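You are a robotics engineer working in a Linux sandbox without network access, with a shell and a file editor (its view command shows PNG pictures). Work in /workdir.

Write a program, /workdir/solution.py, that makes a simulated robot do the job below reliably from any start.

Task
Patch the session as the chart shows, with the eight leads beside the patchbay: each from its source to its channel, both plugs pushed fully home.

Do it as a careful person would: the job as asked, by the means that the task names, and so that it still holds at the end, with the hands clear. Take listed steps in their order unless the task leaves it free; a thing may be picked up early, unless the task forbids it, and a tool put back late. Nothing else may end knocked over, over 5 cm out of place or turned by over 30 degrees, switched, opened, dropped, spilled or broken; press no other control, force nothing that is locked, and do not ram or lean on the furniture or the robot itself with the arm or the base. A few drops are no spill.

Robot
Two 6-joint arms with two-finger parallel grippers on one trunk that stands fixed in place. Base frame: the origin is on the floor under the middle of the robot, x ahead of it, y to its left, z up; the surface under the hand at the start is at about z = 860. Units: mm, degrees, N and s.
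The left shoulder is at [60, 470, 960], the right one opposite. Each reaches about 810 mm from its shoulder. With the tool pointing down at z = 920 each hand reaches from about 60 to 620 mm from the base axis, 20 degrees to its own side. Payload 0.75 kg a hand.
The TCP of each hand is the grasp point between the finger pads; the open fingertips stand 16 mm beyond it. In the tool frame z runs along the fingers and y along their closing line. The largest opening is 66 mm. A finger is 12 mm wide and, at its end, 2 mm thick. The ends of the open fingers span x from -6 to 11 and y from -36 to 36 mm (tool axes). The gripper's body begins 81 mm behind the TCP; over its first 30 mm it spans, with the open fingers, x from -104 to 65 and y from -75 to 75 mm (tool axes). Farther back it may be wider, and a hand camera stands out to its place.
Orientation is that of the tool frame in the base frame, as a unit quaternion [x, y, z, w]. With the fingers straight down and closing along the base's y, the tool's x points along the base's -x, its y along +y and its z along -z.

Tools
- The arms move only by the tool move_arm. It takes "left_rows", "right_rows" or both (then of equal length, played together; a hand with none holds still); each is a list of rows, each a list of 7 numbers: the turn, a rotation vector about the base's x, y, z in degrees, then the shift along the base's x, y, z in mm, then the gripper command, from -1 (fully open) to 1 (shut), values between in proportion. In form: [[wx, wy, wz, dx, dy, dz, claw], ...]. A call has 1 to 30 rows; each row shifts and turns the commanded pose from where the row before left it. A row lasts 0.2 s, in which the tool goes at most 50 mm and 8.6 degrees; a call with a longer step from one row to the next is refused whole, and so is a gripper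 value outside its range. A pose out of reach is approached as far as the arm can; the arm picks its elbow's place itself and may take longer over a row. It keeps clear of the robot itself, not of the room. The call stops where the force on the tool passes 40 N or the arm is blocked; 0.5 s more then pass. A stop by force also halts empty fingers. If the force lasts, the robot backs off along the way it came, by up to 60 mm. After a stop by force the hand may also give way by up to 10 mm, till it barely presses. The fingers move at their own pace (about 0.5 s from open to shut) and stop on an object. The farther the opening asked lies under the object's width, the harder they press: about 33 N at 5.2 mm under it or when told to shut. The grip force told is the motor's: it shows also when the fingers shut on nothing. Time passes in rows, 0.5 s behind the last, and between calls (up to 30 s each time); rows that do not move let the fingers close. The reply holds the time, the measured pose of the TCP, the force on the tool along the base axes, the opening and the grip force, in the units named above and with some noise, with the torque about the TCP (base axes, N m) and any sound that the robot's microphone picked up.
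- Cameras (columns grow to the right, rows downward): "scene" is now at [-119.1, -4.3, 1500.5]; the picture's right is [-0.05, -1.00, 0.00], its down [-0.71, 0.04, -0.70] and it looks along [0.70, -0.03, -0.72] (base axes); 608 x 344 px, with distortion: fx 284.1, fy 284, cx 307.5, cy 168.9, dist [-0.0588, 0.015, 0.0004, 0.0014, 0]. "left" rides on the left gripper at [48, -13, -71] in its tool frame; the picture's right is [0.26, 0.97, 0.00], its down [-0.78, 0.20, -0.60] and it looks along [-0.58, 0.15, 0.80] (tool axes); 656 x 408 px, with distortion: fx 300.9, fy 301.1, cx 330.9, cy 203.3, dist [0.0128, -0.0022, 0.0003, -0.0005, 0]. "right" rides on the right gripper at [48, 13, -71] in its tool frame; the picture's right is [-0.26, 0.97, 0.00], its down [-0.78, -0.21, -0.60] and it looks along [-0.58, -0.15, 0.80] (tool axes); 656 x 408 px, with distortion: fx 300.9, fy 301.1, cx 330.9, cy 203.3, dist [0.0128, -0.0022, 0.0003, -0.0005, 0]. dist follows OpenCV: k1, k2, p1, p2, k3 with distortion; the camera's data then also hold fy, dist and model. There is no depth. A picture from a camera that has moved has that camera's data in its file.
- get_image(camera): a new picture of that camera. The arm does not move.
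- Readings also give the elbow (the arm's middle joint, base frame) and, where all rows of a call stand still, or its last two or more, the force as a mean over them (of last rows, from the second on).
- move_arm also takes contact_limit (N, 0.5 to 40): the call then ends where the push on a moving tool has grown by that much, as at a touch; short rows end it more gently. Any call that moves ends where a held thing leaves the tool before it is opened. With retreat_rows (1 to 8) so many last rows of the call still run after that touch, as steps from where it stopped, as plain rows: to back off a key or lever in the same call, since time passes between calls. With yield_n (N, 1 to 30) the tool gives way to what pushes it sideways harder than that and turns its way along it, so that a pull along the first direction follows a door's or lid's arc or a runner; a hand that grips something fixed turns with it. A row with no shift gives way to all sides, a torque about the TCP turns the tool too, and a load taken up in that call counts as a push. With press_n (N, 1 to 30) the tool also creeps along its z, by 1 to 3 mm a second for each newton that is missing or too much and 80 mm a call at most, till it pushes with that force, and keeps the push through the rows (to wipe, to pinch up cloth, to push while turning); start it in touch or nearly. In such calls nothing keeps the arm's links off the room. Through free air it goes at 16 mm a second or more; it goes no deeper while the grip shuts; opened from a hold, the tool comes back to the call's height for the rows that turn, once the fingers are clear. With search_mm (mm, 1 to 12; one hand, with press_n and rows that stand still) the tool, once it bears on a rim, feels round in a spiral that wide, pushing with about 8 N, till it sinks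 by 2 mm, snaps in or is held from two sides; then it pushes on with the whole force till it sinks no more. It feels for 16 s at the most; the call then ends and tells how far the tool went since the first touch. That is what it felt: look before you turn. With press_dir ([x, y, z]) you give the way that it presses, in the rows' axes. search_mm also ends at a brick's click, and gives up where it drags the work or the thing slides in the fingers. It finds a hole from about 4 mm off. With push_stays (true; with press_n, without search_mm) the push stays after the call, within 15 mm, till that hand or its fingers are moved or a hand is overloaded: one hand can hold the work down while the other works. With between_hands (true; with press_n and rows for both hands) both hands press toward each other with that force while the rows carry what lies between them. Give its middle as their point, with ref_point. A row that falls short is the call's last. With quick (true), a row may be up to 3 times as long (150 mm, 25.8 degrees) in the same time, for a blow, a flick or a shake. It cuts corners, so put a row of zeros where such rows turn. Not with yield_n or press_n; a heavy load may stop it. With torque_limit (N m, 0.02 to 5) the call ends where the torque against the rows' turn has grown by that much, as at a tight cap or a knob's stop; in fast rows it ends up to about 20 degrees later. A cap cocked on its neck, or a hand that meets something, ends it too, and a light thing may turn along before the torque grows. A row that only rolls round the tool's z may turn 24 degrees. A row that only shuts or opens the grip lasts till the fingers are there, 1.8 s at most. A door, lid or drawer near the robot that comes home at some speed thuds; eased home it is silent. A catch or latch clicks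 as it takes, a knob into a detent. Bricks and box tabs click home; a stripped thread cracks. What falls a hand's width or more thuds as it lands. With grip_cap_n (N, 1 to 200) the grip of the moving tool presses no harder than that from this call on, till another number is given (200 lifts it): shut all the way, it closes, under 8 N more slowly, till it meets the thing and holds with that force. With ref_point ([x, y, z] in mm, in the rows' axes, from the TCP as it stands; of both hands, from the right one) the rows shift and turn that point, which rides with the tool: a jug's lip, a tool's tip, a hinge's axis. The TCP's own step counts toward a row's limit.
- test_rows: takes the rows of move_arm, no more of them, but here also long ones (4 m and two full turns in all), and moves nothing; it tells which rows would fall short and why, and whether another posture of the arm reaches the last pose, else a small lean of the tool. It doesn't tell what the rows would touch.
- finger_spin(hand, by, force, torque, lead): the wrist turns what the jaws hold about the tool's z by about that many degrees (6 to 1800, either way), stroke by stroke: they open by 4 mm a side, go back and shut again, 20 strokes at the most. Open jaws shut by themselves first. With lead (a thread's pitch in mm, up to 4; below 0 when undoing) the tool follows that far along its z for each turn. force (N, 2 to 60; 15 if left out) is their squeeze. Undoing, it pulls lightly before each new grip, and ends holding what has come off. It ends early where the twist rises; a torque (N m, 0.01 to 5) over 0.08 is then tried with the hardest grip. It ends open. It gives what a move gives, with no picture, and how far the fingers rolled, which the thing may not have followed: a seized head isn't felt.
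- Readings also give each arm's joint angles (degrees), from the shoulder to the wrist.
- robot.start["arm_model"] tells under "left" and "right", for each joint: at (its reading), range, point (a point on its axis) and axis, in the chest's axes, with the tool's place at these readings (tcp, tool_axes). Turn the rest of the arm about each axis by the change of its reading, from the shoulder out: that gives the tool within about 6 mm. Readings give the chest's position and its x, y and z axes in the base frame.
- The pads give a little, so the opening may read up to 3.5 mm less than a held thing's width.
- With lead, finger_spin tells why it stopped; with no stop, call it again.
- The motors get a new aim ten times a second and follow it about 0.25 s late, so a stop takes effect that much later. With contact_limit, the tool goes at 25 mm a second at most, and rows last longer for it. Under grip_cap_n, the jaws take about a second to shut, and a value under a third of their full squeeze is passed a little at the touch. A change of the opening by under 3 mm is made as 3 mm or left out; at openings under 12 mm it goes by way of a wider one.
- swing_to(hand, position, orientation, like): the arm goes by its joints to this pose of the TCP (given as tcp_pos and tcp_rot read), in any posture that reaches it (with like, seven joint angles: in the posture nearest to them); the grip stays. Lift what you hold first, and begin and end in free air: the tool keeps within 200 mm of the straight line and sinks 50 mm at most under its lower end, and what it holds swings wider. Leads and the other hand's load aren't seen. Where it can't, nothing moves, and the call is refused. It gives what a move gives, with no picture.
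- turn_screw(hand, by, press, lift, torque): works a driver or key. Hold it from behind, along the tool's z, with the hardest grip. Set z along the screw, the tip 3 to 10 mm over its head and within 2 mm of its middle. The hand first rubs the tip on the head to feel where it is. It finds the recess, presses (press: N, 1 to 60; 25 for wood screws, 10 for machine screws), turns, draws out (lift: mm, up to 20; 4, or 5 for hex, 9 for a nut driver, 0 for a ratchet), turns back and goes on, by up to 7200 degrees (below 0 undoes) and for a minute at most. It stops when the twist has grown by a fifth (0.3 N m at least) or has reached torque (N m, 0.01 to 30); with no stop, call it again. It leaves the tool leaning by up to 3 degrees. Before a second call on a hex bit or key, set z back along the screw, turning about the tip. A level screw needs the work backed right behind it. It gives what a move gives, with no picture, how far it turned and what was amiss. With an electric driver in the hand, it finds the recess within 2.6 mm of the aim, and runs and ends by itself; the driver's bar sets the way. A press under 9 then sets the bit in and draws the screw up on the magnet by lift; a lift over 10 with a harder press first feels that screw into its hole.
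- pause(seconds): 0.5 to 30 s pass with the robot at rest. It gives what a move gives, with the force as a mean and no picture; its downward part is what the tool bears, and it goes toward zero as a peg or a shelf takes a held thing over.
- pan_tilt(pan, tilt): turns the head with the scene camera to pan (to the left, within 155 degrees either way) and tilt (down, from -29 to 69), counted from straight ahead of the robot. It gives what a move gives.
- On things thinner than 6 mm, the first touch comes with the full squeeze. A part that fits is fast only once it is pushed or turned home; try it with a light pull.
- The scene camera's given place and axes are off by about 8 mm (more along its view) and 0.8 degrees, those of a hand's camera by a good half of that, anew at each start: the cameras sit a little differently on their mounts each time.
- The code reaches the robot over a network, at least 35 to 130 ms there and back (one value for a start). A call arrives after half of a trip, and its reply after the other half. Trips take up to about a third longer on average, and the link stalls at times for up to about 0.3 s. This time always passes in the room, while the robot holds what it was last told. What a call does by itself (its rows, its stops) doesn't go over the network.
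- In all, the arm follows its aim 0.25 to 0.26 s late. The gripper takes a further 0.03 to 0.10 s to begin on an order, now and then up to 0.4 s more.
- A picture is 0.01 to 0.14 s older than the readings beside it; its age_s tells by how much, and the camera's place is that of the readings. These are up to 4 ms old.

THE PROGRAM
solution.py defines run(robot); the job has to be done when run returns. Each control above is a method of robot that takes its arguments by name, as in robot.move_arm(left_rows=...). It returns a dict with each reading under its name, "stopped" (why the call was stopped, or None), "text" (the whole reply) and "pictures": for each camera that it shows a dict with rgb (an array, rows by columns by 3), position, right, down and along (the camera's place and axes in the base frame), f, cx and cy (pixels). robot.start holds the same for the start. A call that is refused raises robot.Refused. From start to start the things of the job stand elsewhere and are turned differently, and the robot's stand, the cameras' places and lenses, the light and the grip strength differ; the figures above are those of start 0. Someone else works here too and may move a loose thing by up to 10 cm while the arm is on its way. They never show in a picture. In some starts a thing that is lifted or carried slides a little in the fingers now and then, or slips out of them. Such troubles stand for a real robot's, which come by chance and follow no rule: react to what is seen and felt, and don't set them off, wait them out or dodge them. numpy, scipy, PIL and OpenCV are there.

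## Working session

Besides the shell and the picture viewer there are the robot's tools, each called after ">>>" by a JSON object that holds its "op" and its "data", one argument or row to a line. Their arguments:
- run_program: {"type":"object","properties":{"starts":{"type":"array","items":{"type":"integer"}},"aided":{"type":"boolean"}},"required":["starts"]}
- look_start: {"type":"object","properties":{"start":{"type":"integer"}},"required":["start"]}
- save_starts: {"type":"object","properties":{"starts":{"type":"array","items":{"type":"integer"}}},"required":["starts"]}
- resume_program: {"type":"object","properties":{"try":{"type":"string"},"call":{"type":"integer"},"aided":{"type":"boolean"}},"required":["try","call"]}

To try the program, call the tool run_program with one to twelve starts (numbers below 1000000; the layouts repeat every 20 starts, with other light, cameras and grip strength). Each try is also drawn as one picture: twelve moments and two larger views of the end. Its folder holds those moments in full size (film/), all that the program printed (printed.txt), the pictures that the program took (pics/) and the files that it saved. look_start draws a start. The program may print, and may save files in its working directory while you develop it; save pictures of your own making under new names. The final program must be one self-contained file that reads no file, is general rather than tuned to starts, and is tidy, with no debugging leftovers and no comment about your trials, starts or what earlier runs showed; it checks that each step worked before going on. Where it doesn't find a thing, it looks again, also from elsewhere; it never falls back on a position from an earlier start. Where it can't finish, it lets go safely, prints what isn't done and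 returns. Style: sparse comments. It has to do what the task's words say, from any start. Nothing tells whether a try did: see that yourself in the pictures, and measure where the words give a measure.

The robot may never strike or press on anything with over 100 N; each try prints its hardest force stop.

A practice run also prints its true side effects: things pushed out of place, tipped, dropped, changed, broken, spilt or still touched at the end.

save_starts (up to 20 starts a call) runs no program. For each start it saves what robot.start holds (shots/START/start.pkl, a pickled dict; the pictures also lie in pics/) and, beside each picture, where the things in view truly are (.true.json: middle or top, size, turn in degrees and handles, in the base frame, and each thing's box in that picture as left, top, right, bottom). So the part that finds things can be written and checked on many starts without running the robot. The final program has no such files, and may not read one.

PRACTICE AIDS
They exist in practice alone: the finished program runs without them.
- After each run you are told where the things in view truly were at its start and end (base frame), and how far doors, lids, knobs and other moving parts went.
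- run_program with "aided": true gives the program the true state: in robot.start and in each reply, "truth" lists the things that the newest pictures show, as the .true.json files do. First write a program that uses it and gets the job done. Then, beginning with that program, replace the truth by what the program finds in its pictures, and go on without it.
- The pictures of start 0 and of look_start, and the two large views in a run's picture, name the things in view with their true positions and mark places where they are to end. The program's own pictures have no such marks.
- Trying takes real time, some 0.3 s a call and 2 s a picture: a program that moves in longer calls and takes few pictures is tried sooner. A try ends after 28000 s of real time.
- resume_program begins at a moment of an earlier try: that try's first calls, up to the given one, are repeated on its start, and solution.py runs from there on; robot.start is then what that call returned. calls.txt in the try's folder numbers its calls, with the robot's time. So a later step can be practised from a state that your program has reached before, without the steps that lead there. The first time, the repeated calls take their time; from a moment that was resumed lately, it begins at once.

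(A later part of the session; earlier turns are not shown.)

```bash
cd /workdir; sed -n 440,870p src/p6_job.py
```

```text
            self.mind_tether(hand, target, off, before)
            cord = self.cord_in_the_way(views, target, colour) if sweep else None
            near = np.linalg.norm(off[:2]) < 1.6 + 0.1 * count + 1.2 * (off[2] < -2 < before[2])
            views, before, sweep = [], off, False
            if cord:
                start, end = (self.leeway(hand, at, cord[0] * far) for far in (min(cord[1] - 10, -4), 26))
                hand.go(at(7, start), at(1, start), at(1, end), at(9, end), at(9), pace=8)
            elif off[2] > 6 or not near:
                hand.go(at(3.5), pace=10, touching=off[2] < 1)
            else:
                hand.go(at(-9), pace=7)
        raise Trouble("the plug doesn't enter")

    def mind_tether(self, hand, target, off, before):
        """Gives in where the plug is held back the same way twice running, and bars the jacks that are as far."""
        if min(np.linalg.norm(off[:2]), np.linalg.norm(before[:2])) > 4.5 and unit(off[:2]) @ unit(before[:2]) > 0.7:
            back, (place, axes) = unit(off * [1, 1, 0]), hand.pose()
            hand.barred |= {key for key in JACKS if (jack(*key) - target) @ back < 20}
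            hand.go(hand.within_reach(place + back * 20 + UP * 15, axes), touching=True)
            raise Trouble("the plug is held back")

    def cord_in_the_way(self, views, target, colour):
        """The way from a jack to a cord that would get under the plug's collar, and its distance, or None."""
        cords = [cord_beside(view, target, {colour, *self.seated.values()}) for view in views]
        note("log", "   cords", [(round(cord[0], 2), round(heading(cord[1])), float(cord[2])) for cord in cords])  #DEV
        cords = [cord for cord in cords if cord[0] > 0.45 and cord[2] < 8]
        return max(cords, key=lambda cord: cord[0])[1:] if cords else None

    def expected(self, key):
        return Plug(jack(*key) + UP * (COLLAR + self.proud[key]), -UP, 0.0)

    def gauge(self, view, key, leeway=0.0, sure=0.25):
        """The plug in a jack as a view shows it, or else as it was left. Notes how far it stands proud."""
        plug = standing_plug(view, self.seated[key], jack(*key))
        note("standing", view, self.seated[key], key, plug)  #DEV
        if plug.quality < sure:
            return self.expected(key)
        sight, off = unit(plug.middle - view.place), plug.middle - jack(*key)
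        height = off[2] - sight[2] * (off[:2] @ sight[:2]) / (sight[:2] @ sight[:2] + 0.05) - SEATED_HEIGHT
        tolerance = min(1.3 + 0.3 * self.stalls[key] + (key in self.fast), 2.3) + leeway
        self.proud[key] = 0 if key in self.caught and height < tolerance else max(height, DOUBTED)
        note("log", "   height", key, height, self.proud[key])  #DEV
        return plug

    def take_bearings(self, hand, place, bearing):
        """Sets the hand's readings right by a steep view of the panel, and returns it."""
        pose = hand.within_reach(place, upright(bearing, 10))
        if hand.held:
            hand.ease(pose)
        else:
            hand.go(*hand.over_cords(*pose), pose, gap=OPEN, pace=48)
        view = hand.look()
        return view if hand.marks >= 8 else hand.look(anew=True)

    def hover(self, hand, key):
        """Brings the open fingers over a standing plug. Returns the plug and the tool's axes for it."""
        held = gripped(GRIP_ANGLE, PAD)
        bearing = self.stance(hand, key, held, self.anchor(self.seated[key], key))
        if bearing is None:
            self.reach[key] = self.reach[key] - {hand.side} or {-hand.side}
            raise Trouble("a jack is out of reach")
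        place, axes = poised(held, bearing, jack(*key) - UP * PARKED_DEPTH)
        near = hand.within_reach(place - axes[:, 2] * 50, axes)
        if np.linalg.norm(hand.pose()[0] - near[0]) > 55 or hand.marks < 8 or self.setbacks:
            self.take_bearings(hand, jack(*key) * EY - upright(bearing, 10) @ [-10, 0, 140], bearing)
        hand.go(near, gap=28, pace=48)
        return self.gauge(self.look(hand), key, 0.2 * (not self.stalls[key])), axes

    def close_at(self, hand, key, plug, place, axes):
        hand.go((place - axes[:, 2] * 22, axes), (place - axes[:, 2] * 12, axes), gap=28, pace=14)
        hand.settle(place, axes)
        hand.grip(0)
        if hand.gap < 4 and not plug.quality:
            self.caught.discard(key)
            self.disturb(self.seated.pop(key), more=[plug.middle])
            raise Trouble("a plug has left its jack")

    def pull(self, hand, key):
        """Takes a plug out of the jack in which it stands."""
        plug, axes = self.hover(hand, key)
        self.close_at(hand, key, plug, plug.middle - axes @ PAD, axes)
        hand.hold(plug, self.anchor(self.seated[key], key), self.setbacks < 3)
        self.draw_out(hand, key)

    def draw_out(self, hand, key):
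        """Draws the held plug straight up out of its jack. One that holds so fast as to lift the patchbay is left there."""
        (place, axes), heard = hand.pose(), hand.heard
        hand.go((place + UP * 9, axes), pace=4, push=-11 if self.proud[key] < 8 else -3, touching=True)
        hand.go((place + UP * 20, axes), pace=6, push=-3, touching=True)
        if hand.force[2] < -16:
            hand.go((place, axes), pace=5, push=22 * (key in self.caught), touching=True)
            hand.go(hand.pose(), touching=True)
            if key in self.caught:
                self.proud[key] = max(self.proud[key], DOUBTED)
                self.fast.add(key)
            hand.let_go()
            raise Trouble("a plug doesn't come out")
        hand.heard = heard
        self.caught.discard(key)
        del self.seated[key]
        hand.ease(hand.within_reach(place + UP * 44, axes), touching=True)

    def raking(self, hand, key, side):
        """How the fingertips best pass on both sides of a plug toward a side: their way, the tool's axes, and its place
        when they stand at the jack. None if there is no room."""
        options, liked = [], (0, 25, -25)[len(self.raked[key]) % 3]
        for aside, flip, lean in product(range(-45, 46, 15), (0, 180), range(-24, 25, 8)):
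            way, axes = about_z(side + aside) @ EX, upright(side + aside + flip, lean)
            tilt = -axes[:, 2] @ way
            foot = jack(*key) - axes @ FINGERTIP + UP * 5.5 * abs(tilt)
            room = self.clearance(foot + np.outer((-9, 0, 10), way), axes, 17, key).min()
            cost = ((aside - liked) / 35) ** 2 + (4 * (tilt - 0.07)) ** 2 + 0.6 * max(3 - room, 0)
            options.append((cost + abs(wrap(heading(axes[:, 0]) - hand.inward(foot))) / 180, way, axes, foot))
        for cost, way, axes, foot in sorted(options, key=lambda option: option[0]):
            if all(hand.joints_for(foot + way * far + UP * z, axes) is not None for far, z in ((-9, 0), (10, 0), (-22, 78), (22, 78))):
                note("log", "raking", cost, side, heading(way), "bearing", heading(axes[:, 0]), "tilt", np.degrees(-axes[:, 2] @ way))  #DEV
                return way, axes, foot
        return None

    def unpinch(self, hand, key):
        """Frees a cord that is caught under a plug's collar. Tells whether there was one.

        The plug is eased up first, so that the cord can slide."""
        socket, views = jack(*key), []
        for bearing in hand.inward(socket) + np.array([-40, 40]):
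            views.append(self.take_bearings(hand, socket - upright(bearing, 10) @ [-10, 0, 115], bearing))
        scores = cord_under(views, socket, set(self.seated.values()))
        note("log", "   under", SIDES[scores.argmax()], scores.max(), (scores * 10).round().astype(int))  #DEV
        if scores.max() < 0.25 and self.stalls[key] < 3:
            return False
        for side in self.raked[key]:
            scores = scores - 0.1 * np.clip(np.cos(np.radians(SIDES - side)) * 3, 0, 1)
        plan = self.raking(hand, key, SIDES[scores.argmax()])
        self.raked[key].append(SIDES[scores.argmax()])
        if plan is None:
            return False
        way, axes, foot = plan

        def at(far, z):
            return foot + way * far + UP * z, axes

        first = max((22, -22)[::(-1) ** self.stalls[key]], key=lambda far: min(self.clearance(*at(far, 45), 28, key), 3))
        hand.go(hand.within_reach(*at(first, 105)), at(first, 78), gap=28)
        self.look(hand)
        hand.go(at(first, 48), at(0.3 * first, 30), pace=16)
        hand.settle(*at(0, 18))
        hand.look()
        hand.grip(0)
        if hand.holds():
            if not hand.loosen() and key in self.caught:
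                self.fast.add(key)
                hand.let_go()
                return False
            self.caught.discard(key)
            foot = foot + np.cross(UP, way) * ((hand.pose()[0] - foot) @ np.cross(UP, way))
        hand.grip(17)
        self.rake_out(hand, key, at, lambda: (hand.pose()[0] - foot) @ np.c_[way, UP])
        hand.let_go()
        return True

    def rake_out(self, hand, key, at, where):
        """Rakes along the panel on both sides of a plug and, while the fingertips hold the cord back, works the plug down."""
        over, behind = ((8, -9), (15, -9), (8, -6))[len(self.raked[key]) % 3]
        hand.go(at(0, over), at(behind, over), at(behind, 0.5), pace=6, touching=True)
        for push in (6, 12):
            hand.go(at(behind, 0), push=push, touching=True)
            if hand.force[2] > 9:
                break
        hand.look()
        floor, level, far, snaps = where()[1], hand.pose()[0][2], 4.5, hand.heard.count("snap")
        note("log", "   tips at", where())  #DEV
        for _ in range(3):
            hand.go(at(far, floor), at(far, floor), pace=5, push=4, touching=True)
            note("log", "   raked to", where())  #DEV
            if where()[0] > 2.5:
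                break
            far += 4 - where()[0]
        self.robot.get_image(camera=hand.name)  #DEV
        far = np.clip(where()[0], 3.5, 5.5)
        hand.go(at(far, floor), touching=True)
        for _ in range(4):
            hand.creep(max(level + 2.2, hand.pose()[0][2] + 0.1))
            hand.grip(0)
            note("log", "   gripped at", where())  #DEV
            with suppress(Trouble):
                hand.go(at(far, floor), at(far, floor), push=28, touching=True)
            note("log", "   stroked to", where())  #DEV
            self.robot.get_image(camera=hand.name)  #DEV
            hand.go(at(far, where()[1]), touching=True)
            hand.grip(17)
            if hand.heard.count("snap") > snaps:
                self.caught.add(key)
                break
        hand.go(at(far + 5, floor), at(far + 5, 26), pace=8, touching=True)

    def press(self, colour):
        """Pushes a standing plug home: the fingers shut on its boot and bear on its body. One that jams is taken out."""
        def cost(pair):
            key, hand = pair
            return not self.stalls[key], np.linalg.norm((hand.shoulder() if self.stalls[key] else hand.pose()[0]) - jack(*key))

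        keys = [key for key in self.standing(colour) if self.proud[key] and key in goals_of(colour)]
        key, hand = min(((key, self.hands[side]) for key in keys for side in self.reach[key]), key=cost)
        self.use(hand)
        unpinched = self.stalls[key] and 1.2 < self.proud[key] < 7 and self.unpinch(hand, key)
        plug, axes = self.hover(hand, key)
        if not self.proud[key] and not unpinched:
            return hand.withdraw()
        self.close_at(hand, key, plug, plug.middle - axes @ BEYOND + UP * 4, axes)
        if hand.gap < 1:
            raise Trouble("the fingers missed the plug")
        note("log", "closed at", hand.pose()[0] + hand.pose()[1] @ BEYOND - plug.middle, "gap", hand.gap)  #DEV
        shove = self.stalls[key] and not unpinched or self.stalls[key] > 2
        self.bear_down(hand, key, jack(*key) + UP * COLLAR - axes @ BEYOND, axes, shove)
        if self.proud[key] and self.stalls[key] > 1:
            if self.proud[key] > 7 or self.stalls[key] % 6 == 0:
                self.pull(hand, key)
            raise Trouble("the plug doesn't go home")

    def bear_down(self, hand, key, home, axes, shove=False):
        """Rocks a plug down, harder each time, till it snaps home or stalls. Where it jams, the aim moves against the side load.

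        It is gauged again with the fingers open, since a cord under its collar gives way to the push."""
        def lean_on(push):
            aim = home + aside + UP * max(hand.pose()[0][2] - home[2] - 10, -3)
            try:
                hand.go(*[(aim + rock * step, axes) for step in (EX, EY, -EX, -EY, 0)], pace=10, push=push, touching=True)
            except Trouble:
                return 43, 43
            return hand.force[2], np.linalg.norm(hand.force)

        snaps, push, aside, rock = hand.heard.count("snap"), 16, np.zeros(3), 1.5
        for _ in range(8):
            before, (felt, whole) = self.proud[key], lean_on(push)
            view, off, snapped = hand.look(), hand.pose()[0] - home, hand.heard.count("snap") > snaps
            if snapped:
                self.caught.add(key)
            self.proud[key] = 0 if key in self.caught else max(off[2] + 2, 2)
            self.gauge(view, key, 0.3, 0.3 if snapped else 0.2)
            note("log", "   pushed", off, round(push), round(felt), snapped, self.proud[key], aside[:2])  #DEV
            firm = felt > 30 or felt > 24 and whole > 34
            if snapped or off[2] < -9 or push > 40 or firm and self.proud[key] < (1 if shove else 7):
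                break
            if self.proud[key] > max(before - 2, 7) and push != 16:
                aside, rock = np.clip(aside - 1.2 * off * [1, 1, 0], -5, 5), min(rock + 1, 4)
            push = 50 if firm and self.proud[key] < 7 else min(push + np.clip(min(33 - felt, 36 - whole), -10, 7), 37)
        if snapped and felt < 18 and whole < 26:
            rock = 0.7
            lean_on(push + 7)
        if firm and self.proud[key] < 0.8:
            self.caught.add(key)
            self.proud[key] = 0
        hand.go(hand.pose(), touching=True)
        hand.held = None
        hand.grip(24)
        if not self.gauge(hand.look(), key, 0, 0.3).quality and self.stalls[key]:
            self.unseen.add(key)
        self.stalls[key] += self.proud[key] > 0
        hand.withdraw()

    def tow(self, colour):
        """Takes the lead's standing plug out again, so that the loose one can be laid in the open."""
        key = self.standing(colour)[0]
        self.pull(self.use(min((self.hands[side] for side in self.reach[key]), key=lambda hand: -hand.side * self.sides[colour])), key)

    def place(self, hand, colour):
        """Sets the held plug into the next jack of the lead's route."""
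        goal = GRIP_ANGLE - 8
        while way := route(colour, hand.side, self.seated, self.reach, hand.barred)[1]:
            note("log", "route", way)  #DEV
            key, angle = way[len(self.standing(colour))][0], hand_angle(hand.held)
            if ANGLES[0] < angle < ANGLES[1]:
                bearing = self.stance(hand, key, hand.held, hand.anchor)
                if bearing is not None:
                    return self.insert(hand, colour, key, bearing)
                hand.barred.add(key)
            elif ANGLES[1] <= angle < 118 and goal > 5 and self.straighten(hand, colour, key, goal):
                goal -= 6
            else:
                break
        self.lay_down(hand, colour)
        raise Trouble("the plug has to be gripped anew")

    def shift(self, colour):
        """Takes a plug that stands in a spare jack on to its goal."""
        standing, goals, moves = self.standing(colour), goals_of(colour), []
        for key, (goal, other_goal) in product(standing, (goals, goals[::-1])):
            if key not in goals and goal not in self.seated and self.reach[key] & self.reach[goal]:
                other = next((other for other in standing if other != key), other_goal)
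                cost = winding([(key, goal), (other, other_goal)]) + 3 * max(np.linalg.norm(jack(*goal) - jack(*other)) - SPAN, 0)
                moves.append((cost + 300 * (not self.reach[other] & self.reach[other_goal]), key, goal))
        if not moves:
            raise Trouble("a goal is taken or out of reach")
        _, key, goal = min(moves)
        hand = self.use(min((self.hands[side] for side in self.reach[key] & self.reach[goal]),
                            key=lambda hand: np.linalg.norm(hand.shoulder() - jack(*goal))))
        self.pull(hand, key)
        bearing = self.stance(hand, goal, hand.held, hand.anchor)
        if bearing is None:
            self.reach[goal] = self.reach[goal] - {hand.side} or {-hand.side}
            raise Trouble("a jack is out of reach")
        self.insert(hand, colour, goal, bearing, regripped=True)

    def advance(self, colour):
        """Moves one plug of the lead a stage on."""
        standing = self.standing(colour)
        for hand in self.hands.values():
            if hand.held:
                return self.place(hand, colour)
        stalled = any(self.proud[key] and 0 < self.stalls[key] < 4 for key in standing if key in goals_of(colour))
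        if stalled or set(standing) == set(goals_of(colour)):
            return self.press(colour)
        if len(standing) == 2:
            return self.shift(colour)
        if self.snags > 1 and standing and standing[0] not in self.fast:
            self.snags = 0
            return self.tow(colour)
        plugs = self.find(colour)
        for plug in plugs:
            hand = self.nearest_hand(plug.middle)
            if route(colour, hand.side, self.seated, self.reach)[1] is None:
                return self.tow(colour) if set(standing) & set(goals_of(colour)) else self.shift(colour)
            grasp = self.grasp(hand, plug)
            if grasp:
                return self.pick(self.use(hand), colour, plug, grasp)
        if self.setbacks < 7 and any(self.rake(self.nearest_hand(plug.middle), plug) for plug in plugs if not hangs(plug.middle)):
            self.setbacks += 1
            return self.disturb(colour)
        if not standing or standing[0] in self.fast or standing[0] in self.caught and not self.setbacks:
            self.disturb(colour)
            raise Trouble("no plug of the lead can be gripped")
        self.tow(colour)

    def recover(self, colour, snagged):
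        """Gets the hands clear after a step that failed. Where the patchbay may have moved, it has to be found anew."""
        for hand in self.hands.values():
            with suppress(Trouble):
                if hand.held and not hand.holds():
                    hand.held = None
                    self.disturb(colour, more=[hand.pose()[0]])
                if hand.gap < 20:
                    hand.grip(0 if hand.held else 26, grip_cap_n=200)
                if not snagged:
                    hand.rise(90)
        if snagged or self.bay_has_moved():
            self.empty_hands(colour)
            self.snags += snagged
            if not snagged or self.bay_has_moved():
                self.bay = None

    def empty_hands(self, colour):
        for hand in self.hands.values():
            if hand.held:
                with suppress(Trouble):
                    self.lay_down(hand, colour)
            if hand.gap < 20:
                hand.held = None
                hand.grip(26, grip_cap_n=200)

    def patch(self, colour):
        self.setbacks = self.snags = 0
        for _ in range(24):
            if self.done(colour) or self.setbacks > 9 or self.late():
                break
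            try:
                if self.bay is None:
                    self.set_out()
                self.advance(colour)
            except Trouble as trouble:
                note("log", "TROUBLE", trouble)  #DEV
                self.setbacks += 1
                self.recover(colour, isinstance(trouble, Snag))
            note("point", colour, self.proud and {key[0][0] + str(key[1]): self.seated[key][:2] + str(round(self.proud[key])) for key in self.seated})  #DEV
        self.empty_hands(colour)

    def review(self, lap):
        """Looks the patchbay over. A plug that seems proud is put down for a closer look and another push; so is one that
        can't be made out, if its push was in doubt or a cord has been tugged since."""
        unsure = {key for key in self.seated if not self.proud[key]}
        for y in (114, 38, -38, -114):
            place = np.array([-95, y, 105])
            hand = self.use(self.nearest_hand(place))
            pose = hand.within_reach(place, upright(180, 10))
            hand.go(*hand.over_cords(*pose), pose, gap=OPEN, pace=48)
            view = hand.look()
            for key in [key for key in unsure if abs(jack(*key)[1] - y) < 100]:
                if self.gauge(view, key, 1.1 + lap, 0.2 if lap == 0 else 0.32).quality > 0.32 or self.proud[key]:
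                    self.proud[key] = min(self.proud[key], DOUBTED)
                    unsure.remove(key)
        note("log", "unsure", unsure)  #DEV
        shaken = any(hand.strained or "pop" in hand.heard for hand in self.hands.values())
        doubted = (unsure if shaken else set()) | (self.unseen if lap == 0 else set())
        self.proud.update({key: DOUBTED for key in doubted if key in self.seated and not self.proud[key]})
        for hand in self.hands.values():
            hand.heard, hand.strained = "", False

    def work(self):
        self.set_out()
        order = working_order(self.sides, self.reach)
        note("log", "order", order, {side: "".join(key[0][0] + str(key[1]) for key in JACKS if side in self.reach[key]) for side in (1, -1)})  #DEV
        note("point", "start")  #DEV
        self.patch_all(order)

    def patch_all(self, order):
        for lap in range(3):
            for colour in order:
                if not self.done(colour):
                    if self.bay_has_moved():
                        self.bay = None
                    self.patch(colour)
            with suppress(Trouble):
                self.review(lap)
            if all(map(self.done, order)) or self.late():
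                break


def run(robot):
    job = Job(robot)
    try:
        job.work()
    except Trouble as trouble:
        print("Stopped:", trouble)
    for hand in job.hands.values():
        with suppress(Trouble):
            job.rest(hand)
    left = [colour for colour in CHART if not job.done(colour)]
    print("Not patched: " + ", ".join(left) if left else "All eight leads are patched.")
```

```bash
cd /workdir; ls runs | tail -8; cat lg.sh; cat ev.sh; cat sm.sh; ./sm.sh 027_start102 2>/dev/null | tail -60
```

```text
024_start114
024_start117
025_start114
026_start114
027_start101
027_start102
027_start108
027_start113
#!/bin/bash
# lg.sh run [from call] [to call] : compact log
awk -v a=${2:-0} -v b=${3:-99999} '{n=substr($1,2)+0; if (n>=a && n<=b) print}' runs/$1/log.txt | grep -v "${X:-look\|refit}" | sed 's/array(//g; s/  */ /g; s/(right hand)//; s/(left hand)//; s/(the readings.*//; s/grip_cap_n/cap/; s/channel/C/g; s/source/S/g' | tr -d "'" | cut -c1-${W:-170}
#!/bin/bash
# ev.sh run from to : events only
X="look\|refit\|tight\|cords\| mv \|bay \| T (\|standing\|picked at\|mount" W=${W:-150} ./lg.sh $1 $2 $3 | sed 's/== point \([a-z]*\) {.*, \(.*, .*\)}/== \1 \2/; s/ side [-0-9.]*//; s/ \[(\[\([^]]*\)\], \([0-9]*\)), (\[\([^]]*\)\], \([0-9]*\))\]/ T \1 \2 | \3 \4/'
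#!/bin/bash
# sm.sh run : troubles, snags and finished leads
awk '/TROUBLE|SNAG|CAUGHT|order|unsure|real/ {print} /== point/ { if ($5!=c) {print $1,$2,"LEAD",$5; c=$5} last=$0 } END {print last}' runs/$1/log.txt | tr -d "'" | sed 's/  */ /g; s/TROUBLE/!/' | cut -c1-${W:-230} | paste -sd' ' | fold -w 4000
[21 36] order (blue, red, orange, yellow, purple, white, green, pink) {1: s1s2s3s4s5s6s7s8c1c2c3c4c5c6c7c8, -1: s4s5s6s7s8c3c4c5c6c7c8} [21 36] LEAD start [29 48] LEAD blue [184 216] LEAD red [277 329] LEAD orange [362 434] LEAD yellow [535 627] ! the plug doesnt go home [630 726] LEAD purple [881 992] LEAD white [979 1110] LEAD green [1207 1371] ! the plug doesnt go home [1300 1474] LEAD pink [1452 1652] ! a plug has left its jack [1494 1713] ! a plug doesnt come out [1516 1747] ! no plug of the lead can be gripped [1539 1784] ! no plug of the lead can be gripped [1562 1819] ! no plug of the lead can be gripped [1585 1854] ! no plug of the lead can be gripped [1608 1891] ! no plug of the lead can be gripped [1631 1926] ! no plug of the lead can be gripped [1654 1960] ! no plug of the lead can be gripped [1677 1998] ! no plug of the lead can be gripped [1688 2017] unsure {(source, 4), (source, 1), (source, 3), (source, 6), (source, 2), (source, 5), (channel, 5)} [1710 2043] LEAD green [1722 2060] ! no plug of the lead can be gripped [1724 2062] LEAD pink [1745 2097] ! no plug of the lead can be gripped [1768 2132] ! no plug of the lead can be gripped  self.patch_all(order) [1779 2151] real 8551.27 [1769 2132] == point pink {c1: bl0, s2: bl0, s1: re0, c3: re0, s5: or0, c7: or0, s3: ye0, c5: ye0, c8: pu0, s7: pu0, s6: wh0, c4: wh0, s4: gr0, c2: gr0, s8: pi0}
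```

```bash
cd /workdir; X="look\|refit\|tight\|risen" W=150 ./lg.sh 027_start102 1385 1500
```

```text
[1385 1576] standing pink (C, 6) [0.9 0.1 1. ] [-1.9 -0.8] q 0.37 None
[1385 1576] height (C, 6) 2.36 2.36
[1385 1576] pushed [ 0.8 -0.3 0.8] 30 32 False 2.36 [0. 0.]
[1386 1577] mv r 2 [272.8 22.2 940.6] F [-1. -4.2 1.6] gap 11.8 33.7 
[1387 1578] mv r 1 [271.7 23.4 941. ] F [-0.1 -2. -0.2] gap 23.5 0.0 
[1388 1578] standing pink (C, 6) [1.4 0.5 1.6] [-3. -0.6] q 0.39 None
[1388 1578] height (C, 6) 3.28 3.28
[1389 1580] mv r 5 [ 231.7 5.3 1059. ] F [ 0.2 0.6 -5. ] gap 23.8 0.1 
[1389 1580] == point pink {c1: bl0, s2: bl0, s1: re0, c3: re0, s5: or0, c7: or0, s3: ye0, c5: ye0, c8: pu0, s7: pu0, s6: wh0, c4: wh0, s4: gr0, c2: gr
[1390 1583] mv r 7 [ 237.6 -273.7 1092.8] F [3.5 5.1 3.6] gap 23.8 0.0 
[1391 1585] mv l 10 [ 284.6 55. 1023.3] F [ 1.6 -1.4 4.8] gap 65.5 0.0 
[1393 1589] mv l 13 [ 256.8 38.6 1010. ] F [ 6.8 -14.1 2.5] gap 65.5 0.0 
[1394 1589] under 195 0.5 [2 3 2 1 2 2 2 2 1 2 2 2 2 5 5 5 2 3 2 1 1 1 2 2]
[1394 1589] raking 0.5 195 -165.0 bearing -165.0 tilt 7.97
[1395 1592] mv l 6 [ 300.4 27.7 1007.9] F [ 5.4 -11.4 5.2] gap 27.5 0.1 
[1397 1594] mv l 5 [297.1 29.9 962.9] F [ 8. -12.6 8.5] gap 27.5 0.1 
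[1398 1594] mv l 2 [293.7 25.9 954.9] F [ 7.9 -3.7 17.9] gap 27.0 0.0 
[1400 1597] mv l 1 [289.6 25.6 949.5] F [ 6.1 -1. 16.4] gap 14.8 30.7 
[1401 1598] mv l 1 [289.2 25.4 950.1] F [ 1.7 5.2 11.7] gap 15.0 30.9 
[1402 1599] mv l 1 [288.1 26.1 951.5] F [2.1 6.2 5.8] gap 14.8 30.6 
[1403 1599] mv l 1 [287.1 24.7 950.9] F [-1.5 7.9 6.4] gap 15.5 32.3 
[1404 1601] mv l 1 [284.8 24.2 949.3] F [0.4 4.3 7. ] gap 14.5 25.8 
[1405 1603] mv l 7 [286.2 23.5 946. ] F [ 0.7 -1.9 31.9] gap 15.0 26.5 snap 
[1406 1604] mv l 1 [286.4 23.5 945.6] F [ 1.1 -3.1 39.5] gap 15.0 27.4 
[1407 1604] tips at [-4.6 19.2]
[1408 1605] mv l 3 [285.3 24. 945.9] F [-0.4 12.1 11.1] gap 15.0 26.8 
[1408 1605] raked to [-3.3 19.7]
[1409 1607] mv l 5 [284.2 24.3 946.5] F [11.8 -8.8 11.2] gap 14.5 25.4 
[1409 1607] raked to [-2.1 20.4]
[1410 1609] mv l 6 [283.4 24.6 947. ] F [ 14.8 -12.9 10.6] gap 14.5 25.0 
[1410 1609] raked to [-1.3 20.9]
[1412 1610] mv l 1 [283.2 24.1 947.1] F [1.4 9.2 7.8] gap 14.5 25.8 
[1413 1611] mv l 1 [283.2 24.2 947.1] F [0.4 8.5 3.9] gap 14.5 25.7 
[1414 1612] mv l 1 [283. 24.2 947.4] F [0.8 8.6 0.1] gap 14.5 25.5 
[1415 1612] mv l 1 [282.9 24. 947.5] F [ 0.1 10.2 0.3] gap 14.5 25.2 
[1416 1613] mv l 1 [282.8 23.9 947.9] F [ 0.5 9.9 -0.6] gap 14.5 24.8 
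[1417 1614] mv l 1 [282.8 23.9 948. ] F [ 0.1 10.1 0.2] gap 14.5 24.8 
[1417 1614] gripped at [-0.1 21.8]
[1418 1615] mv l 2 [283.4 23.8 946.9] F [-0.3 1.2 2. ] gap 14.5 26.2 stopped in row 2 : the force on the tool passed its limit at 40 N 
[1418 1615] stroked to [-0.5 20.7]
[1420 1616] mv l 1 [283.4 23.8 947. ] F [ 8.1 -14.6 2.2] gap 14.5 25.4 
[1421 1618] mv l 1 [284. 23.5 947.7] F [-3.2 7.7 -2.2] gap 17.0 8.7 
[1422 1619] mv l 1 [283.6 23.5 947.7] F [ 6.3 -11.6 0.1] gap 16.8 8.1 
[1423 1620] mv l 1 [283.2 23.4 947.9] F [ 4.4 -7.7 -1.2] gap 16.5 7.9 
[1424 1621] mv l 1 [282.7 23.9 948. ] F [ 5.4 -6.9 0.1] gap 14.0 32.5 
[1424 1621] gripped at [ 0.4 21.9]
[1425 1622] mv l 3 [283. 24. 946.2] F [ 2. 0.5 35.7] gap 14.2 32.7 
[1425 1622] stroked to [ 0.2 20.1]
[1427 1623] mv l 2 [282.5 23.8 946. ] F [-4.4 14.5 -0.3] gap 14.2 32.9 
[1428 1626] mv l 1 [283.9 23.5 946.9] F [-1. 1.6 -0.2] gap 17.8 2.9 
[1429 1627] mv l 1 [283.4 24. 947. ] F [-2.5 10.5 -0.6] gap 17.8 3.2 
[1430 1628] mv l 1 [283.1 24.1 947.6] F [-3.9 13.8 -0.5] gap 17.8 3.4 
[1431 1629] mv l 1 [282.8 23.9 948.9] F [-4.8 12.6 -0.5] gap 17.8 3.4 
[1432 1630] mv l 1 [282. 23.3 949. ] F [-3.8 12.7 -4.9] gap 13.8 32.9 
[1432 1630] gripped at [ 1.5 22.8]
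[1433 1631] mv l 2 [282.5 23.4 947.7] F [ 2.7 -5.3 31.3] gap 14.0 33.1 
[1433 1631] stroked to [ 1.1 21.6]
[1435 1632] mv l 1 [281.8 23. 947.2] F [ 3.5 -2.3 -1.6] gap 14.0 32.6 
[1436 1634] mv l 1 [281. 23.6 948.6] F [-0.9 6.1 -3. ] gap 16.5 4.1 
[1437 1634] mv l 1 [281. 23.5 948.8] F [ 1.9 0.2 -2.3] gap 16.2 4.4 
[1438 1636] mv l 1 [280.7 23.4 948.9] F [ 2.8 -2.9 -0.3] gap 13.2 33.3 
[1438 1636] gripped at [ 3. 22.7]
[1439 1637] mv l 3 [281.1 23.2 947.4] F [ 1.2 -0.4 36.3] gap 13.5 33.3 
[1439 1637] stroked to [ 2.7 21.3]
[1441 1638] mv l 2 [280.6 22.9 947. ] F [-5.2 13.1 0.1] gap 13.5 33.0 
[1442 1641] mv l 1 [281.3 22.3 947.4] F [ 0.9 -2.3 1.5] gap 16.5 3.6 
[1443 1642] mv l 2 [280.8 23.3 948.2] F [ 1.7 1.8 -7.5] gap 16.5 3.5 
[1444 1643] mv l 1 [281.2 22.2 949. ] F [ 2.8 -6. 1.8] gap 24.0 0.1 
[1445 1645] mv l 5 [ 264.3 19.3 1058.1] F [-6.1 17.2 -8.1] gap 24.2 0.0 
[1446 1647] mv l 7 [ 281.4 39. 1045.2] F [ 6.9 -16. 5.4] gap 66.0 0.1 
[1448 1648] mv l 3 [262.1 39.7 996.2] F [ 3.6 -12.1 0.6] gap 28.0 0.1 
[1449 1648] standing pink (C, 6) [-0.5 0.1 -0.3] [ 0.7 -1.3] q 0.15 None
[1450 1650] mv l 3 [274.3 30.8 975.9] F [-2.9 3.2 1.8] gap 28.0 0.1 
[1451 1651] mv l 1 [281.1 23.4 968.2] F [-5.5 10.7 -2.2] gap 28.0 0.1 
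[1452 1652] mv l 1 [282.1 23.2 968.3] F [-5.6 11.1 -0.6] gap 2.5 33.0 
[1452 1652] TROUBLE a plug has left its jack
[1453 1654] mv l 1 {cap: 200} [282.4 23.2 968.3] F [ 1.2 -0.8 0.5] gap 25.5 0.0 
[1454 1655] mv l 4 [ 257.3 41.7 1055.6] F [-0.2 1.2 -6.1] gap 25.5 0.1 
[1455 1655] bay [323.3 56.2 910. ] -4.0 0.3 0.28
[1455 1655] == point pink {c1: bl0, s2: bl0, s1: re0, c3: re0, s5: or0, c7: or0, s3: ye0, c5: ye0, c8: pu0, s7: pu0, s6: wh0, c4: wh0, s4: gr0, c2: gr
[1456 1659] mv l 9 [ 276.9 424.3 1089.3] F [-1.2 0.5 -5.5] gap 25.5 0.0 
[1457 1661] mv r 7 [ 269.6 -16.8 1052.5] F [ -6.6 -12.7 -7.3] gap 65.5 0.0 
[1459 1664] mv r 7 [ 239.9 -270. 1089.8] F [4.2 5.2 3.6] gap 65.5 0.1 
[1460 1666] mv l 8 [ 263.3 77.2 1060.9] F [-8. 15.9 -8.1] gap 65.5 0.0 
[1462 1670] mv l 9 [ 277.4 428. 1088.2] F [ 6.3 -1.7 5.4] gap 65.5 0.1 
[1463 1672] mv r 6 [ 115.8 -148.4 899. ] F [1.1 0.5 3.4] gap 65.5 0.0 
[1465 1675] mv r 12 [ 236.4 -74.3 1059.3] F [-5.6 -9.9 -4.2] gap 65.5 0.2 
[1467 1679] mv r 13 [120.5 5.1 903.8] F [-0.2 1.5 4.7] gap 65.5 0.1 
[1469 1681] mv r 5 [ 113. 4. 1056.] F [-1.6 -1. -4.2] gap 65.5 0.0 
[1470 1683] mv r 7 [ 239. -273.6 1090.3] F [4.6 5.6 3.9] gap 65.5 0.0 
[1471 1685] mv l 6 [ 271.2 194.6 1061.3] F [-6.6 8.9 -5. ] gap 65.5 0.1 
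[1473 1688] mv l 6 [ 276.3 424.7 1089.3] F [ 6.2 -3. 4.4] gap 65.5 0.1 
[1474 1690] mv r 8 [ 234.5 -146.1 1012. ] F [-3.4 -9.1 -3.8] gap 65.5 0.0 
[1476 1693] mv r 4 [ 392. -211.5 1012.9] F [-7.6 -5.1 -3.3] gap 65.5 0.1 
[1478 1695] mv r 4 [ 231.2 -261.1 1023.7] F [5.1 6. 2.5] gap 65.5 0.0 
[1480 1697] mv r 4 [ 387.9 -279.6 1011.9] F [-7.4 -5. -3.3] gap 65.5 0.0 
[1482 1699] mv r 5 [ 313.8 -90.8 1044.1] F [-7.5 -8.4 -3.5] gap 65.5 0.0 
[1484 1701] mv r 3 [338.1 -84.7 998. ] F [7. 8.2 1.8] gap 27.5 0.2 
[1485 1701] standing pink (S, 8) [-0.1 0.4 -0.7] [ 0.7 -1.9] q 0.48 None
[1485 1701] height (S, 8) 0.54 0
[1486 1703] mv r 4 [335.1 -66.8 950.5] F [1.1 0.4 4. ] gap 27.5 0.0 
[1487 1704] mv r 1 [331.2 -59.1 938. ] F [-5.7 -7.6 -0.8] gap 27.5 0.1 
[1488 1705] mv r 1 [331.9 -58.2 937.7] F [-6.9 -7.2 -0.3] gap 11.8 32.6 
[1488 1705] picked at [ 6.1 -0.5 7.3]
[1489 1706] mv r 3 [331.9 -58. 941.8] F [ 2.1 0.3 -17.9] gap 11.8 32.8 
[1490 1707] mv r 3 [331.9 -57.8 946.9] F [ 1.8 3.3 -16.6] gap 11.8 33.1 
[1491 1709] mv r 3 [332.6 -58.1 936.7] F [ 5.4 2.4 31.3] gap 11.8 32.7 
[1492 1709] mv r 1 [332.5 -58.2 936.8] F [-1.1 -2.4 8.7] gap 11.8 33.0 
[1493 1711] mv r 1 [332.4 -58.3 936.9] F [ 1.1 1.1 -0.4] gap 23.8 0.0 
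[1494 1713] mv r 6 [ 348.5 -106.1 1057.3] F [ 0.4 -0.2 -5. ] gap 23.8 0.1 
[1494 1713] TROUBLE a plug doesnt come out
[1495 1713] bay [323.1 54.8 910. ] -4.0 0.54 0.49
[1495 1713] == point pink {c1: bl0, s2: bl0, s1: re0, c3: re0, s5: or0, c7: or0, s3: ye0, c5: ye0, c8: pu0, s7: pu0, s6: wh0, c4: wh0, s4: gr0, c2: gr
[1496 1717] mv r 13 [ 310.7 -203.3 1021.3] F [8.2 7.8 1.8] gap 65.5 0.0 
[1498 1718] mv r 2 [ 249.3 -154.2 1012.5] F [4.6 4.8 3. ] gap 65.5 0.0 
[1500 1723] mv r 15 [114.5 -71.9 902.8] F [0.6 1.6 3. ] gap 65.5 0.2 
```

```bash
cd /workdir; ./sm.sh 027_start101 | cut -c1-1500; grep -n "TROUBLE" runs/027_start101/log.txt | head -3
```

```text
[25 45] order (red, orange, yellow, purple, blue, white, green, pink) {1: s1s2s3s4s5s6c1c2c3c4c5c6c7, -1: s1s2s3s4s5s6s7s8c1c2c3c4c5c6c7c8} [25 45] LEAD start [35 63] LEAD red [132 179] LEAD orange [281 350] LEAD yellow [383 469] LEAD purple [553 662] LEAD blue [618 742] ! a cord is caught [717 873] ! the plug doesnt enter [836 1022] ! a plug has left its jack [881 1082] ! no plug of the lead can be gripped [914 1122] ! no plug of the lead can be gripped [947 1163] ! no plug of the lead can be gripped [980 1204] ! no plug of the lead can be gripped [1013 1244] ! no plug of the lead can be gripped [1046 1286] ! no plug of the lead can be gripped [1079 1326] ! no plug of the lead can be gripped [1088 1338] LEAD white [1182 1452] LEAD green [1271 1558] ! the fingers have caught a cord with the plug [1452 1753] ! the plug doesnt go home [1544 1851] ! the plug doesnt go home [1637 1945] ! the plug doesnt go home [1710 2030] ! the plug doesnt go home [1774 2108] LEAD pink  self.patch_all(order) [1810 2153] real 9138.24 [1807 2147] == point pink {s1: re0, c3: re0, c7: or0, s5: or0, s3: ye0, c5: ye0, s7: pu0, c8: pu0, s6: wh0,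 c4: wh0, s4: gr0, c2: gr0, s8: pi0}
933:[618 742] TROUBLE a cord is caught
1064:[717 873] TROUBLE the plug doesn't enter
1220:[836 1022] TROUBLE a plug has left its jack
```

```bash
cd /workdir; X="look\|refit\|tight\|risen" W=150 ./lg.sh 027_start101 590 720
```

```text
[590 711] mv r 4 [ 317.8 -240. 958. ] F [ 5. 7.8 -0.4] gap 12.2 32.8 
[591 712] mv r 4 [ 314.8 -243.6 963. ] F [6.6 7.9 0.6] gap 12.2 33.5 
[592 714] mv r 4 [ 310.8 -248.9 968.4] F [6.9 8. 0.8] gap 12.2 33.2 
[593 715] mv r 4 [ 306.4 -253.1 974.2] F [6.9 6.1 0.5] gap 12.2 33.0 
[594 717] mv r 4 [ 302.8 -259.3 979.4] F [7.4 6.9 1.9] gap 12.2 33.1 
[595 718] mv r 2 [ 300.2 -260.6 954.4] F [0.4 1.9 3.4] gap 12.2 33.0 
[596 719] mv r 2 [ 302.5 -257.1 921.4] F [0.1 1. 4. ] gap 12.2 32.8 
[597 721] mv r 9 {cap: 10} [ 304.8 -232.8 926. ] F [-6.8 -9.5 -0.9] gap 12.6 11.8 
[598 723] mv r 3 {cap: 200} [ 304.6 -240.4 933.3] F [ 6.2 7.5 -1.1] gap 11.9 33.1 
[599 724] mv r 2 [ 300.4 -242.6 973.6] F [ 0.4 0.5 -4.5] gap 11.9 33.5 
[600 724] held [ 6.3 -0.6 9.9] angle 25.81 side 0.37 q 0.62 tip [ -1. -184.4 11.9] []
[600 724] route [((C, 6), (S, 2)), ((C, 1), (C, 1))]
[600 724] wound 187.0 -124.65 -190.73 swing -40.0
[601 725] mv r 1 [ 301.8 -241.1 1000.8] F [ 0.8 1.5 -6.2] gap 11.9 32.9 
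[602 726] mv r 1 [ 301.3 -241.5 1030.4] F [ 0.3 0.9 -4.3] gap 11.9 33.1 
[603 727] mv r 2 [ 294. -228. 1032.1] F [5. 6.2 1.4] gap 11.9 32.8 
[604 728] mv r 2 [ 285.4 -212.3 1033.5] F [5.8 6.8 2.5] gap 11.9 32.9 
[605 729] mv r 2 [ 276.6 -198.5 1035. ] F [3.2 4.5 0.4] gap 11.9 33.2 
[606 730] mv r 2 [ 269.4 -183.4 1037.2] F [3.3 6.4 0.9] gap 11.9 33.2 
[607 731] mv r 2 [ 261.1 -168.3 1038.9] F [4.3 8.9 1.4] gap 11.9 33.1 
[608 732] mv r 2 [ 252.5 -153.4 1040.9] F [2.8 4.3 3.1] gap 11.9 32.9 
[609 733] mv r 2 [ 244.9 -139.5 1039.1] F [0.5 1.4 4.2] gap 11.9 33.1 
[610 734] mv r 2 [ 237. -124.6 1041.9] F [-0.8 -3.4 -0.4] gap 11.9 33.1 
[611 736] mv r 2 [ 230.4 -85.7 1046.2] F [-0.9 -8.4 -3.5] gap 11.9 33.1 
[612 736] mv r 1 [ 230.2 -55.7 1043.6] F [-1.2 -8.6 -3.9] gap 11.9 33.1 
[613 737] mv r 1 [ 238.2 -28.5 1044.9] F [-3. -9.3 -3.4] gap 11.9 32.8 
[614 738] mv r 1 [ 252.5 -2.9 1045.4] F [ -3.7 -10.5 -3.9] gap 11.9 33.8 
[615 739] mv r 1 [ 264.3 21. 1041.6] F [ -3.3 -16.8 -6.9] gap 11.9 32.9 
[616 740] mv r 1 [ 283.4 42.1 1038.8] F [ -6.1 -26.9 -10.6] gap 11.9 33.0 
[617 741] mv r 1 [ 272.5 85.2 1045.7] F [ -7.2 -29.3 -12.5] gap 11.9 32.6 
[618 742] mv r 1 [ 283.1 97.5 1033. ] F [ 5.9 20.1 4.1] gap 11.9 32.7 stopped in row 1 : the force on the tool passed its limit at 40 N 
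[618 742] TROUBLE a cord is caught
[619 743] mv r 1 {cap: 200} [ 282.6 96. 1033.1] F [ 5.7 21.4 4.9] gap 11.9 33.1 
[620 744] mv r 2 [ 289.3 60.7 1030.6] F [ 4.5 16.9 2.8] gap 11.9 33.2 
[621 745] mv r 1 [ 287.7 29.3 1025.9] F [ 2.4 12.3 0.4] gap 11.9 33.1 
[622 745] mv r 1 [ 291.6 -0.3 1025.3] F [ 4.1 16.3 2. ] gap 11.9 33.5 
[623 746] mv r 1 [ 296.5 -34.7 1024.6] F [ 4.6 14.5 1.2] gap 11.9 33.4 
[624 747] mv r 1 [ 291.7 -59.6 1025. ] F [ 4.4 19.2 -0.8] gap 11.9 33.1 
[624 747] tug [-1.3 5.1 -4.8]
[625 748] mv r 1 [ 289. -87.6 1023.4] F [ 3. 26.9 -1.4] gap 11.9 32.6 
[625 748] tug [-4.4 10.4 -6.2]
[626 749] mv r 2 [ 303.2 -48.1 1024.6] F [ -3.8 -10.9 -2.8] gap 11.9 33.2 
[627 750] mv r 2 [303.9 -47.2 976.4] F [0.2 0.9 4.1] gap 11.9 33.1 
[628 752] mv r 1 {cap: 200} [303.6 -47.5 975.9] F [-1.3 -5.1 -1.5] gap 23.8 0.1 
[629 753] mv r 4 [ 289.1 -47.1 1053.2] F [-1.4 -5.5 -3.8] gap 23.8 0.1 
[630 753] bay [322.6 55.5 910. ] -8.0 0.53 0.11
[630 753] == point blue {s1: re0, c3: re0, c7: or0, s5: or0, s3: ye0, c5: ye0, s7: pu0, c8: pu0, c6: bl14}
[631 756] mv l 6 [ 250.6 407.1 1111. ] F [ 5. -1.8 5.4] gap 65.9 0.1 
[632 758] mv r 10 [ 261.7 -429.4 1125.6] F [5.3 1.3 4.3] gap 65.5 0.1 
[633 758] bay [322.6 55.4 910. ] -8.0 0.52
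[635 760] mv l 3 [ 327.6 359.4 1046.3] F [-6.7 3.1 -3. ] gap 65.9 0.2 
[636 760] mount [ 3.4 -1.8 4.1]
[637 764] mv l 14 [ 323. 221.7 1042.8] F [-6.4 7.1 -3.7] gap 65.9 0.1 
[639 769] mv l 19 [ 364. 334.6 1022.3] F [ 1.5 -0.5 3.4] gap 65.9 0.1 
[641 774] mv l 4 [ 402.7 481.5 1022. ] F [-9. -0.8 -2.9] gap 65.9 0.0 
[644 778] mv r 6 [ 249.3 -242.8 1043.7] F [-4.8 -6.3 -3. ] gap 65.5 0.1 
[645 778] mount [ 3.8 -2. -2.1]
[646 782] mv r 14 [ 278.6 -103.9 1045.2] F [ -6.2 -11.4 -5.1] gap 65.5 0.1 
[648 786] mv r 10 [ 280.2 -213.5 1019. ] F [6.8 6.4 1.2] gap 65.5 0.0 
[649 786] plugs green [([ 70., -455., -43.]), -173, 0, 0.57), ([ 75., -490., -43.]), -171, 0, 0.56)]
[650 792] mv r 4 [ 272.7 -368.1 1018. ] F [6.4 2.7 2.6] gap 65.5 0.0 
[651 792] plugs green [([ 71., -455., -43.]), -170, 0, 0.57), ([ 77., -490., -43.]), -170, 0, 0.56)]
[651 792] plugs white [([ 202., -397., -43.]), -164, 0, 0.44), ([ 192., -362., -43.]), -165, 0, 0.43)]
[651 792] plugs pink [([ 53., -591., -43.]), 171, 0, 0.55), ([ 58., -555., -43.]), 171, 0, 0.53)]
[652 797] mv r 9 [ 274.5 -197.1 1013.5] F [-5.3 -7.6 -3.1] gap 65.5 0.0 
[654 799] mv r 2 [ 222.8 -162. 1016.2] F [-3.2 -6.7 -3.7] gap 65.5 0.1 
[656 803] mv r 15 [116.8 -77.6 904.8] F [0.3 0.4 3.2] gap 65.5 0.1 
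[658 807] mv r 15 [ 372.4 -235.2 1013.4] F [-7.8 -4.9 -3.5] gap 65.5 0.1 
[660 809] mv r 2 [ 372.2 -235.7 1059.5] F [ 0.3 1.3 -3.1] gap 65.5 0.0 
[661 811] mv r 7 [ 212.7 -288.7 1083.7] F [5.7 4.3 4.1] gap 65.5 0.0 
[662 815] mv l 15 [147.6 90.6 906.8] F [-0.4 -1. 3. ] gap 65.9 0.0 
[664 817] mv l 5 [ 138.1 81.2 1059.4] F [-0.8 -0.2 -4.5] gap 65.9 0.0 
[665 820] mv l 12 [ 316.9 408.2 1083.9] F [-6.5 1.1 -4.7] gap 65.9 0.1 
[666 822] mv r 7 [ 232.9 -95.6 1057.5] F [-4. -8.7 -4.2] gap 65.5 0.2 
[668 825] mv r 7 [ 209.1 -283.9 1082.1] F [3.1 4.9 3.9] gap 65.5 0.1 
[669 827] mv l 7 [ 231.1 96. 1056.9] F [-3.3 8.9 -4.5] gap 65.9 0.0 
[671 829] mv l 3 [ 288.2 178.6 1074.7] F [-7.5 8.6 -5.6] gap 65.9 0.0 
[673 831] mv l 6 [ 315.9 409.6 1085.1] F [ 7.1 -1.1 4.5] gap 65.9 0.1 
[674 833] mv r 7 [ 275.9 -20.3 1038.2] F [ -4.6 -11.3 -5.7] gap 65.5 0.1 
[676 835] mv r 3 [252.5 -1.8 995.3] F [ 3.4 13.3 0.4] gap 27.7 0.1 
[677 835] standing blue (C, 6) [-0.8 -0.5 15.6] [1.5 0.9] q 0.43 None
[677 835] height (C, 6) 15.69 15.69
[678 837] mv r 3 [269.9 -0.8 967.9] F [ 0.1 -0.1 4.6] gap 27.4 0.1 
[679 838] mv r 2 [275.2 -0. 955.3] F [-3.5 -1.7 2.6] gap 27.4 0.1 
[680 839] mv r 1 [274.6 0.5 954.8] F [-1.3 -0.5 2.6] gap 11.9 33.0 
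[680 839] picked at [4.4 0. 9.2]
[681 840] mv r 3 [275.3 0.5 963.5] F [-0.5 1.8 -6.5] gap 11.9 32.7 
[682 841] mv r 2 [276.6 1.7 976.2] F [-0.6 1. -6.3] gap 11.9 32.9 
[683 842] mv r 1 [277.1 1.2 994.4] F [ 0.6 1.6 -5.9] gap 11.9 32.6 
[683 842] == point blue {s1: re0, c3: re0, c7: or0, s5: or0, s3: ye0, c5: ye0, s7: pu0, c8: pu0}
[683 842] route [((C, 6), (S, 2)), ((C, 4), (C, 1))]
[684 843] mv r 3 [ 276.3 4.9 1086. ] F [ -3.2 -14.6 -5.4] gap 11.5 32.6 
[685 845] mv r 3 [ 278.7 5.1 1175.3] F [ -4.4 -10.9 -8.2] gap 11.5 32.5 
[686 846] mv r 3 [ 284.7 -100.5 1178.1] F [ 2.2 11.3 7. ] gap 11.5 33.4 
[687 847] mv r 3 [ 284.4 -201.3 1178.4] F [3. 6.9 6.1] gap 11.5 32.6 
[688 848] mv r 4 [ 291.2 -207.9 1110.8] F [1. 0.3 4.2] gap 11.5 33.3 
[689 850] mv r 3 [ 286.9 -121.5 1080.7] F [-1.9 -7.4 -3.8] gap 11.5 33.2 
[690 851] mv r 3 [ 279.2 -29.4 1054.1] F [ -3.2 -11.4 -4.4] gap 11.5 33.1 
[691 852] mv r 3 [278. 0.9 995.1] F [0.3 1.8 3.2] gap 11.5 33.6 
[692 852] held [ 4. -0.4 13.6] angle 30.2 side 1.33 q 0.51 tip [-28.1 -56.6 23.1] []
[692 852] now wound 0.0
[693 855] mv r 2 [271.3 -0.4 980.8] F [ 4.3 13.6 0.8] gap 11.5 32.8 
[694 855] T (C, 6) tip [-1. -0.4 8.5] lean [-1. 1.2] None
[695 856] mv r 1 [272.5 -0.9 977.6] F [1.1 1.3 3.8] gap 11.5 33.2 
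[696 856] T (C, 6) tip [ 0.8 -0.2 5.5] lean [-0.4 1.4] None
[697 858] mv r 3 [267. 1.6 970.1] F [-2. -0.7 8.8] gap 11.5 32.7 
[698 858] T (C, 6) tip [ 7.1 5.3 -0.3] lean [9.3 4.7] None
[699 860] mv r 2 [271.1 -0.7 975. ] F [ -4.2 -11.8 -2.7] gap 11.5 33.2 
[700 860] T (C, 6) tip [ 1.4 -2. 2.4] lean [ 0.3 -0.4] None
[701 861] mv r 1 [269.5 2.1 975.6] F [-0.5 -6.7 -3.1] gap 11.5 33.1 
[702 861] T (C, 6) tip [-1.2 1. 2.8] lean [-0.2 0. ] None
[703 863] mv r 2 [270.3 2.4 969.9] F [ 1.7 6.6 10.6] gap 11.9 32.5 
[704 863] T (C, 6) tip [-0.1 1.9 -2.8] lean [0.1 0.3] None
[705 864] mv r 1 [271.1 2.6 969.8] F [ 0.7 6.2 14.1] gap 11.9 33.1 
[706 864] T (C, 6) tip [ 1. 2.4 -3. ] lean [0.4 0.7] None
[707 866] mv r 1 [270.7 -0.7 970.9] F [ -3.3 -11. -2.9] gap 11.5 33.0 
[708 866] T (C, 6) tip [ 0.7 -2.3 -1.9] lean [ 0.1 -0.7] None
[709 867] mv r 1 [270.3 0.6 972.1] F [ 0.8 2.8 -3.3] gap 11.5 33.2 
[710 867] T (C, 6) tip [ 0.2 -0.9 -0.7] lean [-0. -0.5] None
[711 868] mv r 2 [271.2 0.3 969.6] F [ 1.4 5.3 11.9] gap 11.9 32.8 
[712 868] T (C, 6) tip [ 1.3 -0.1 -3.1] lean [0.5 0.4] None
[713 870] mv r 1 [271.2 0.3 969.6] F [ -2.7 -12. 7.6] gap 11.5 32.7 
[714 870] T (C, 6) tip [ 1.4 -0. -3.1] lean [0.5 0.5] None
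[715 871] mv r 1 [274.1 1.3 968.9] F [ -3.5 -10.6 11. ] gap 11.9 33.1 
[716 871] T (C, 6) tip [ 3.9 1.3 -3.8] lean [0.2 0.2] None
[717 873] mv r 1 [269.6 1.9 972. ] F [ -3.5 -10.3 -1.7] gap 11.9 33.6 
[717 873] TROUBLE the plug doesnt enter
[718 874] mv r 1 {cap: 200} [269.3 2. 972.1] F [ -4. -11.1 -2.4] gap 11.9 32.7 
[719 875] mv r 2 [269. 1.8 991.2] F [ 0.6 -3.7 -5.4] gap 11.9 32.8 
[720 875] bay [323. 53.9 910. ] -8.0 0.28 0.29
[720 875] == point blue {s1: re0, c3: re0, c7: or0, s5: or0, s3: ye0, c5: ye0, s7: pu0, c8: pu0}
[720 875] route [((C, 6), (S, 2)), ((C, 4), (C, 1))]
```

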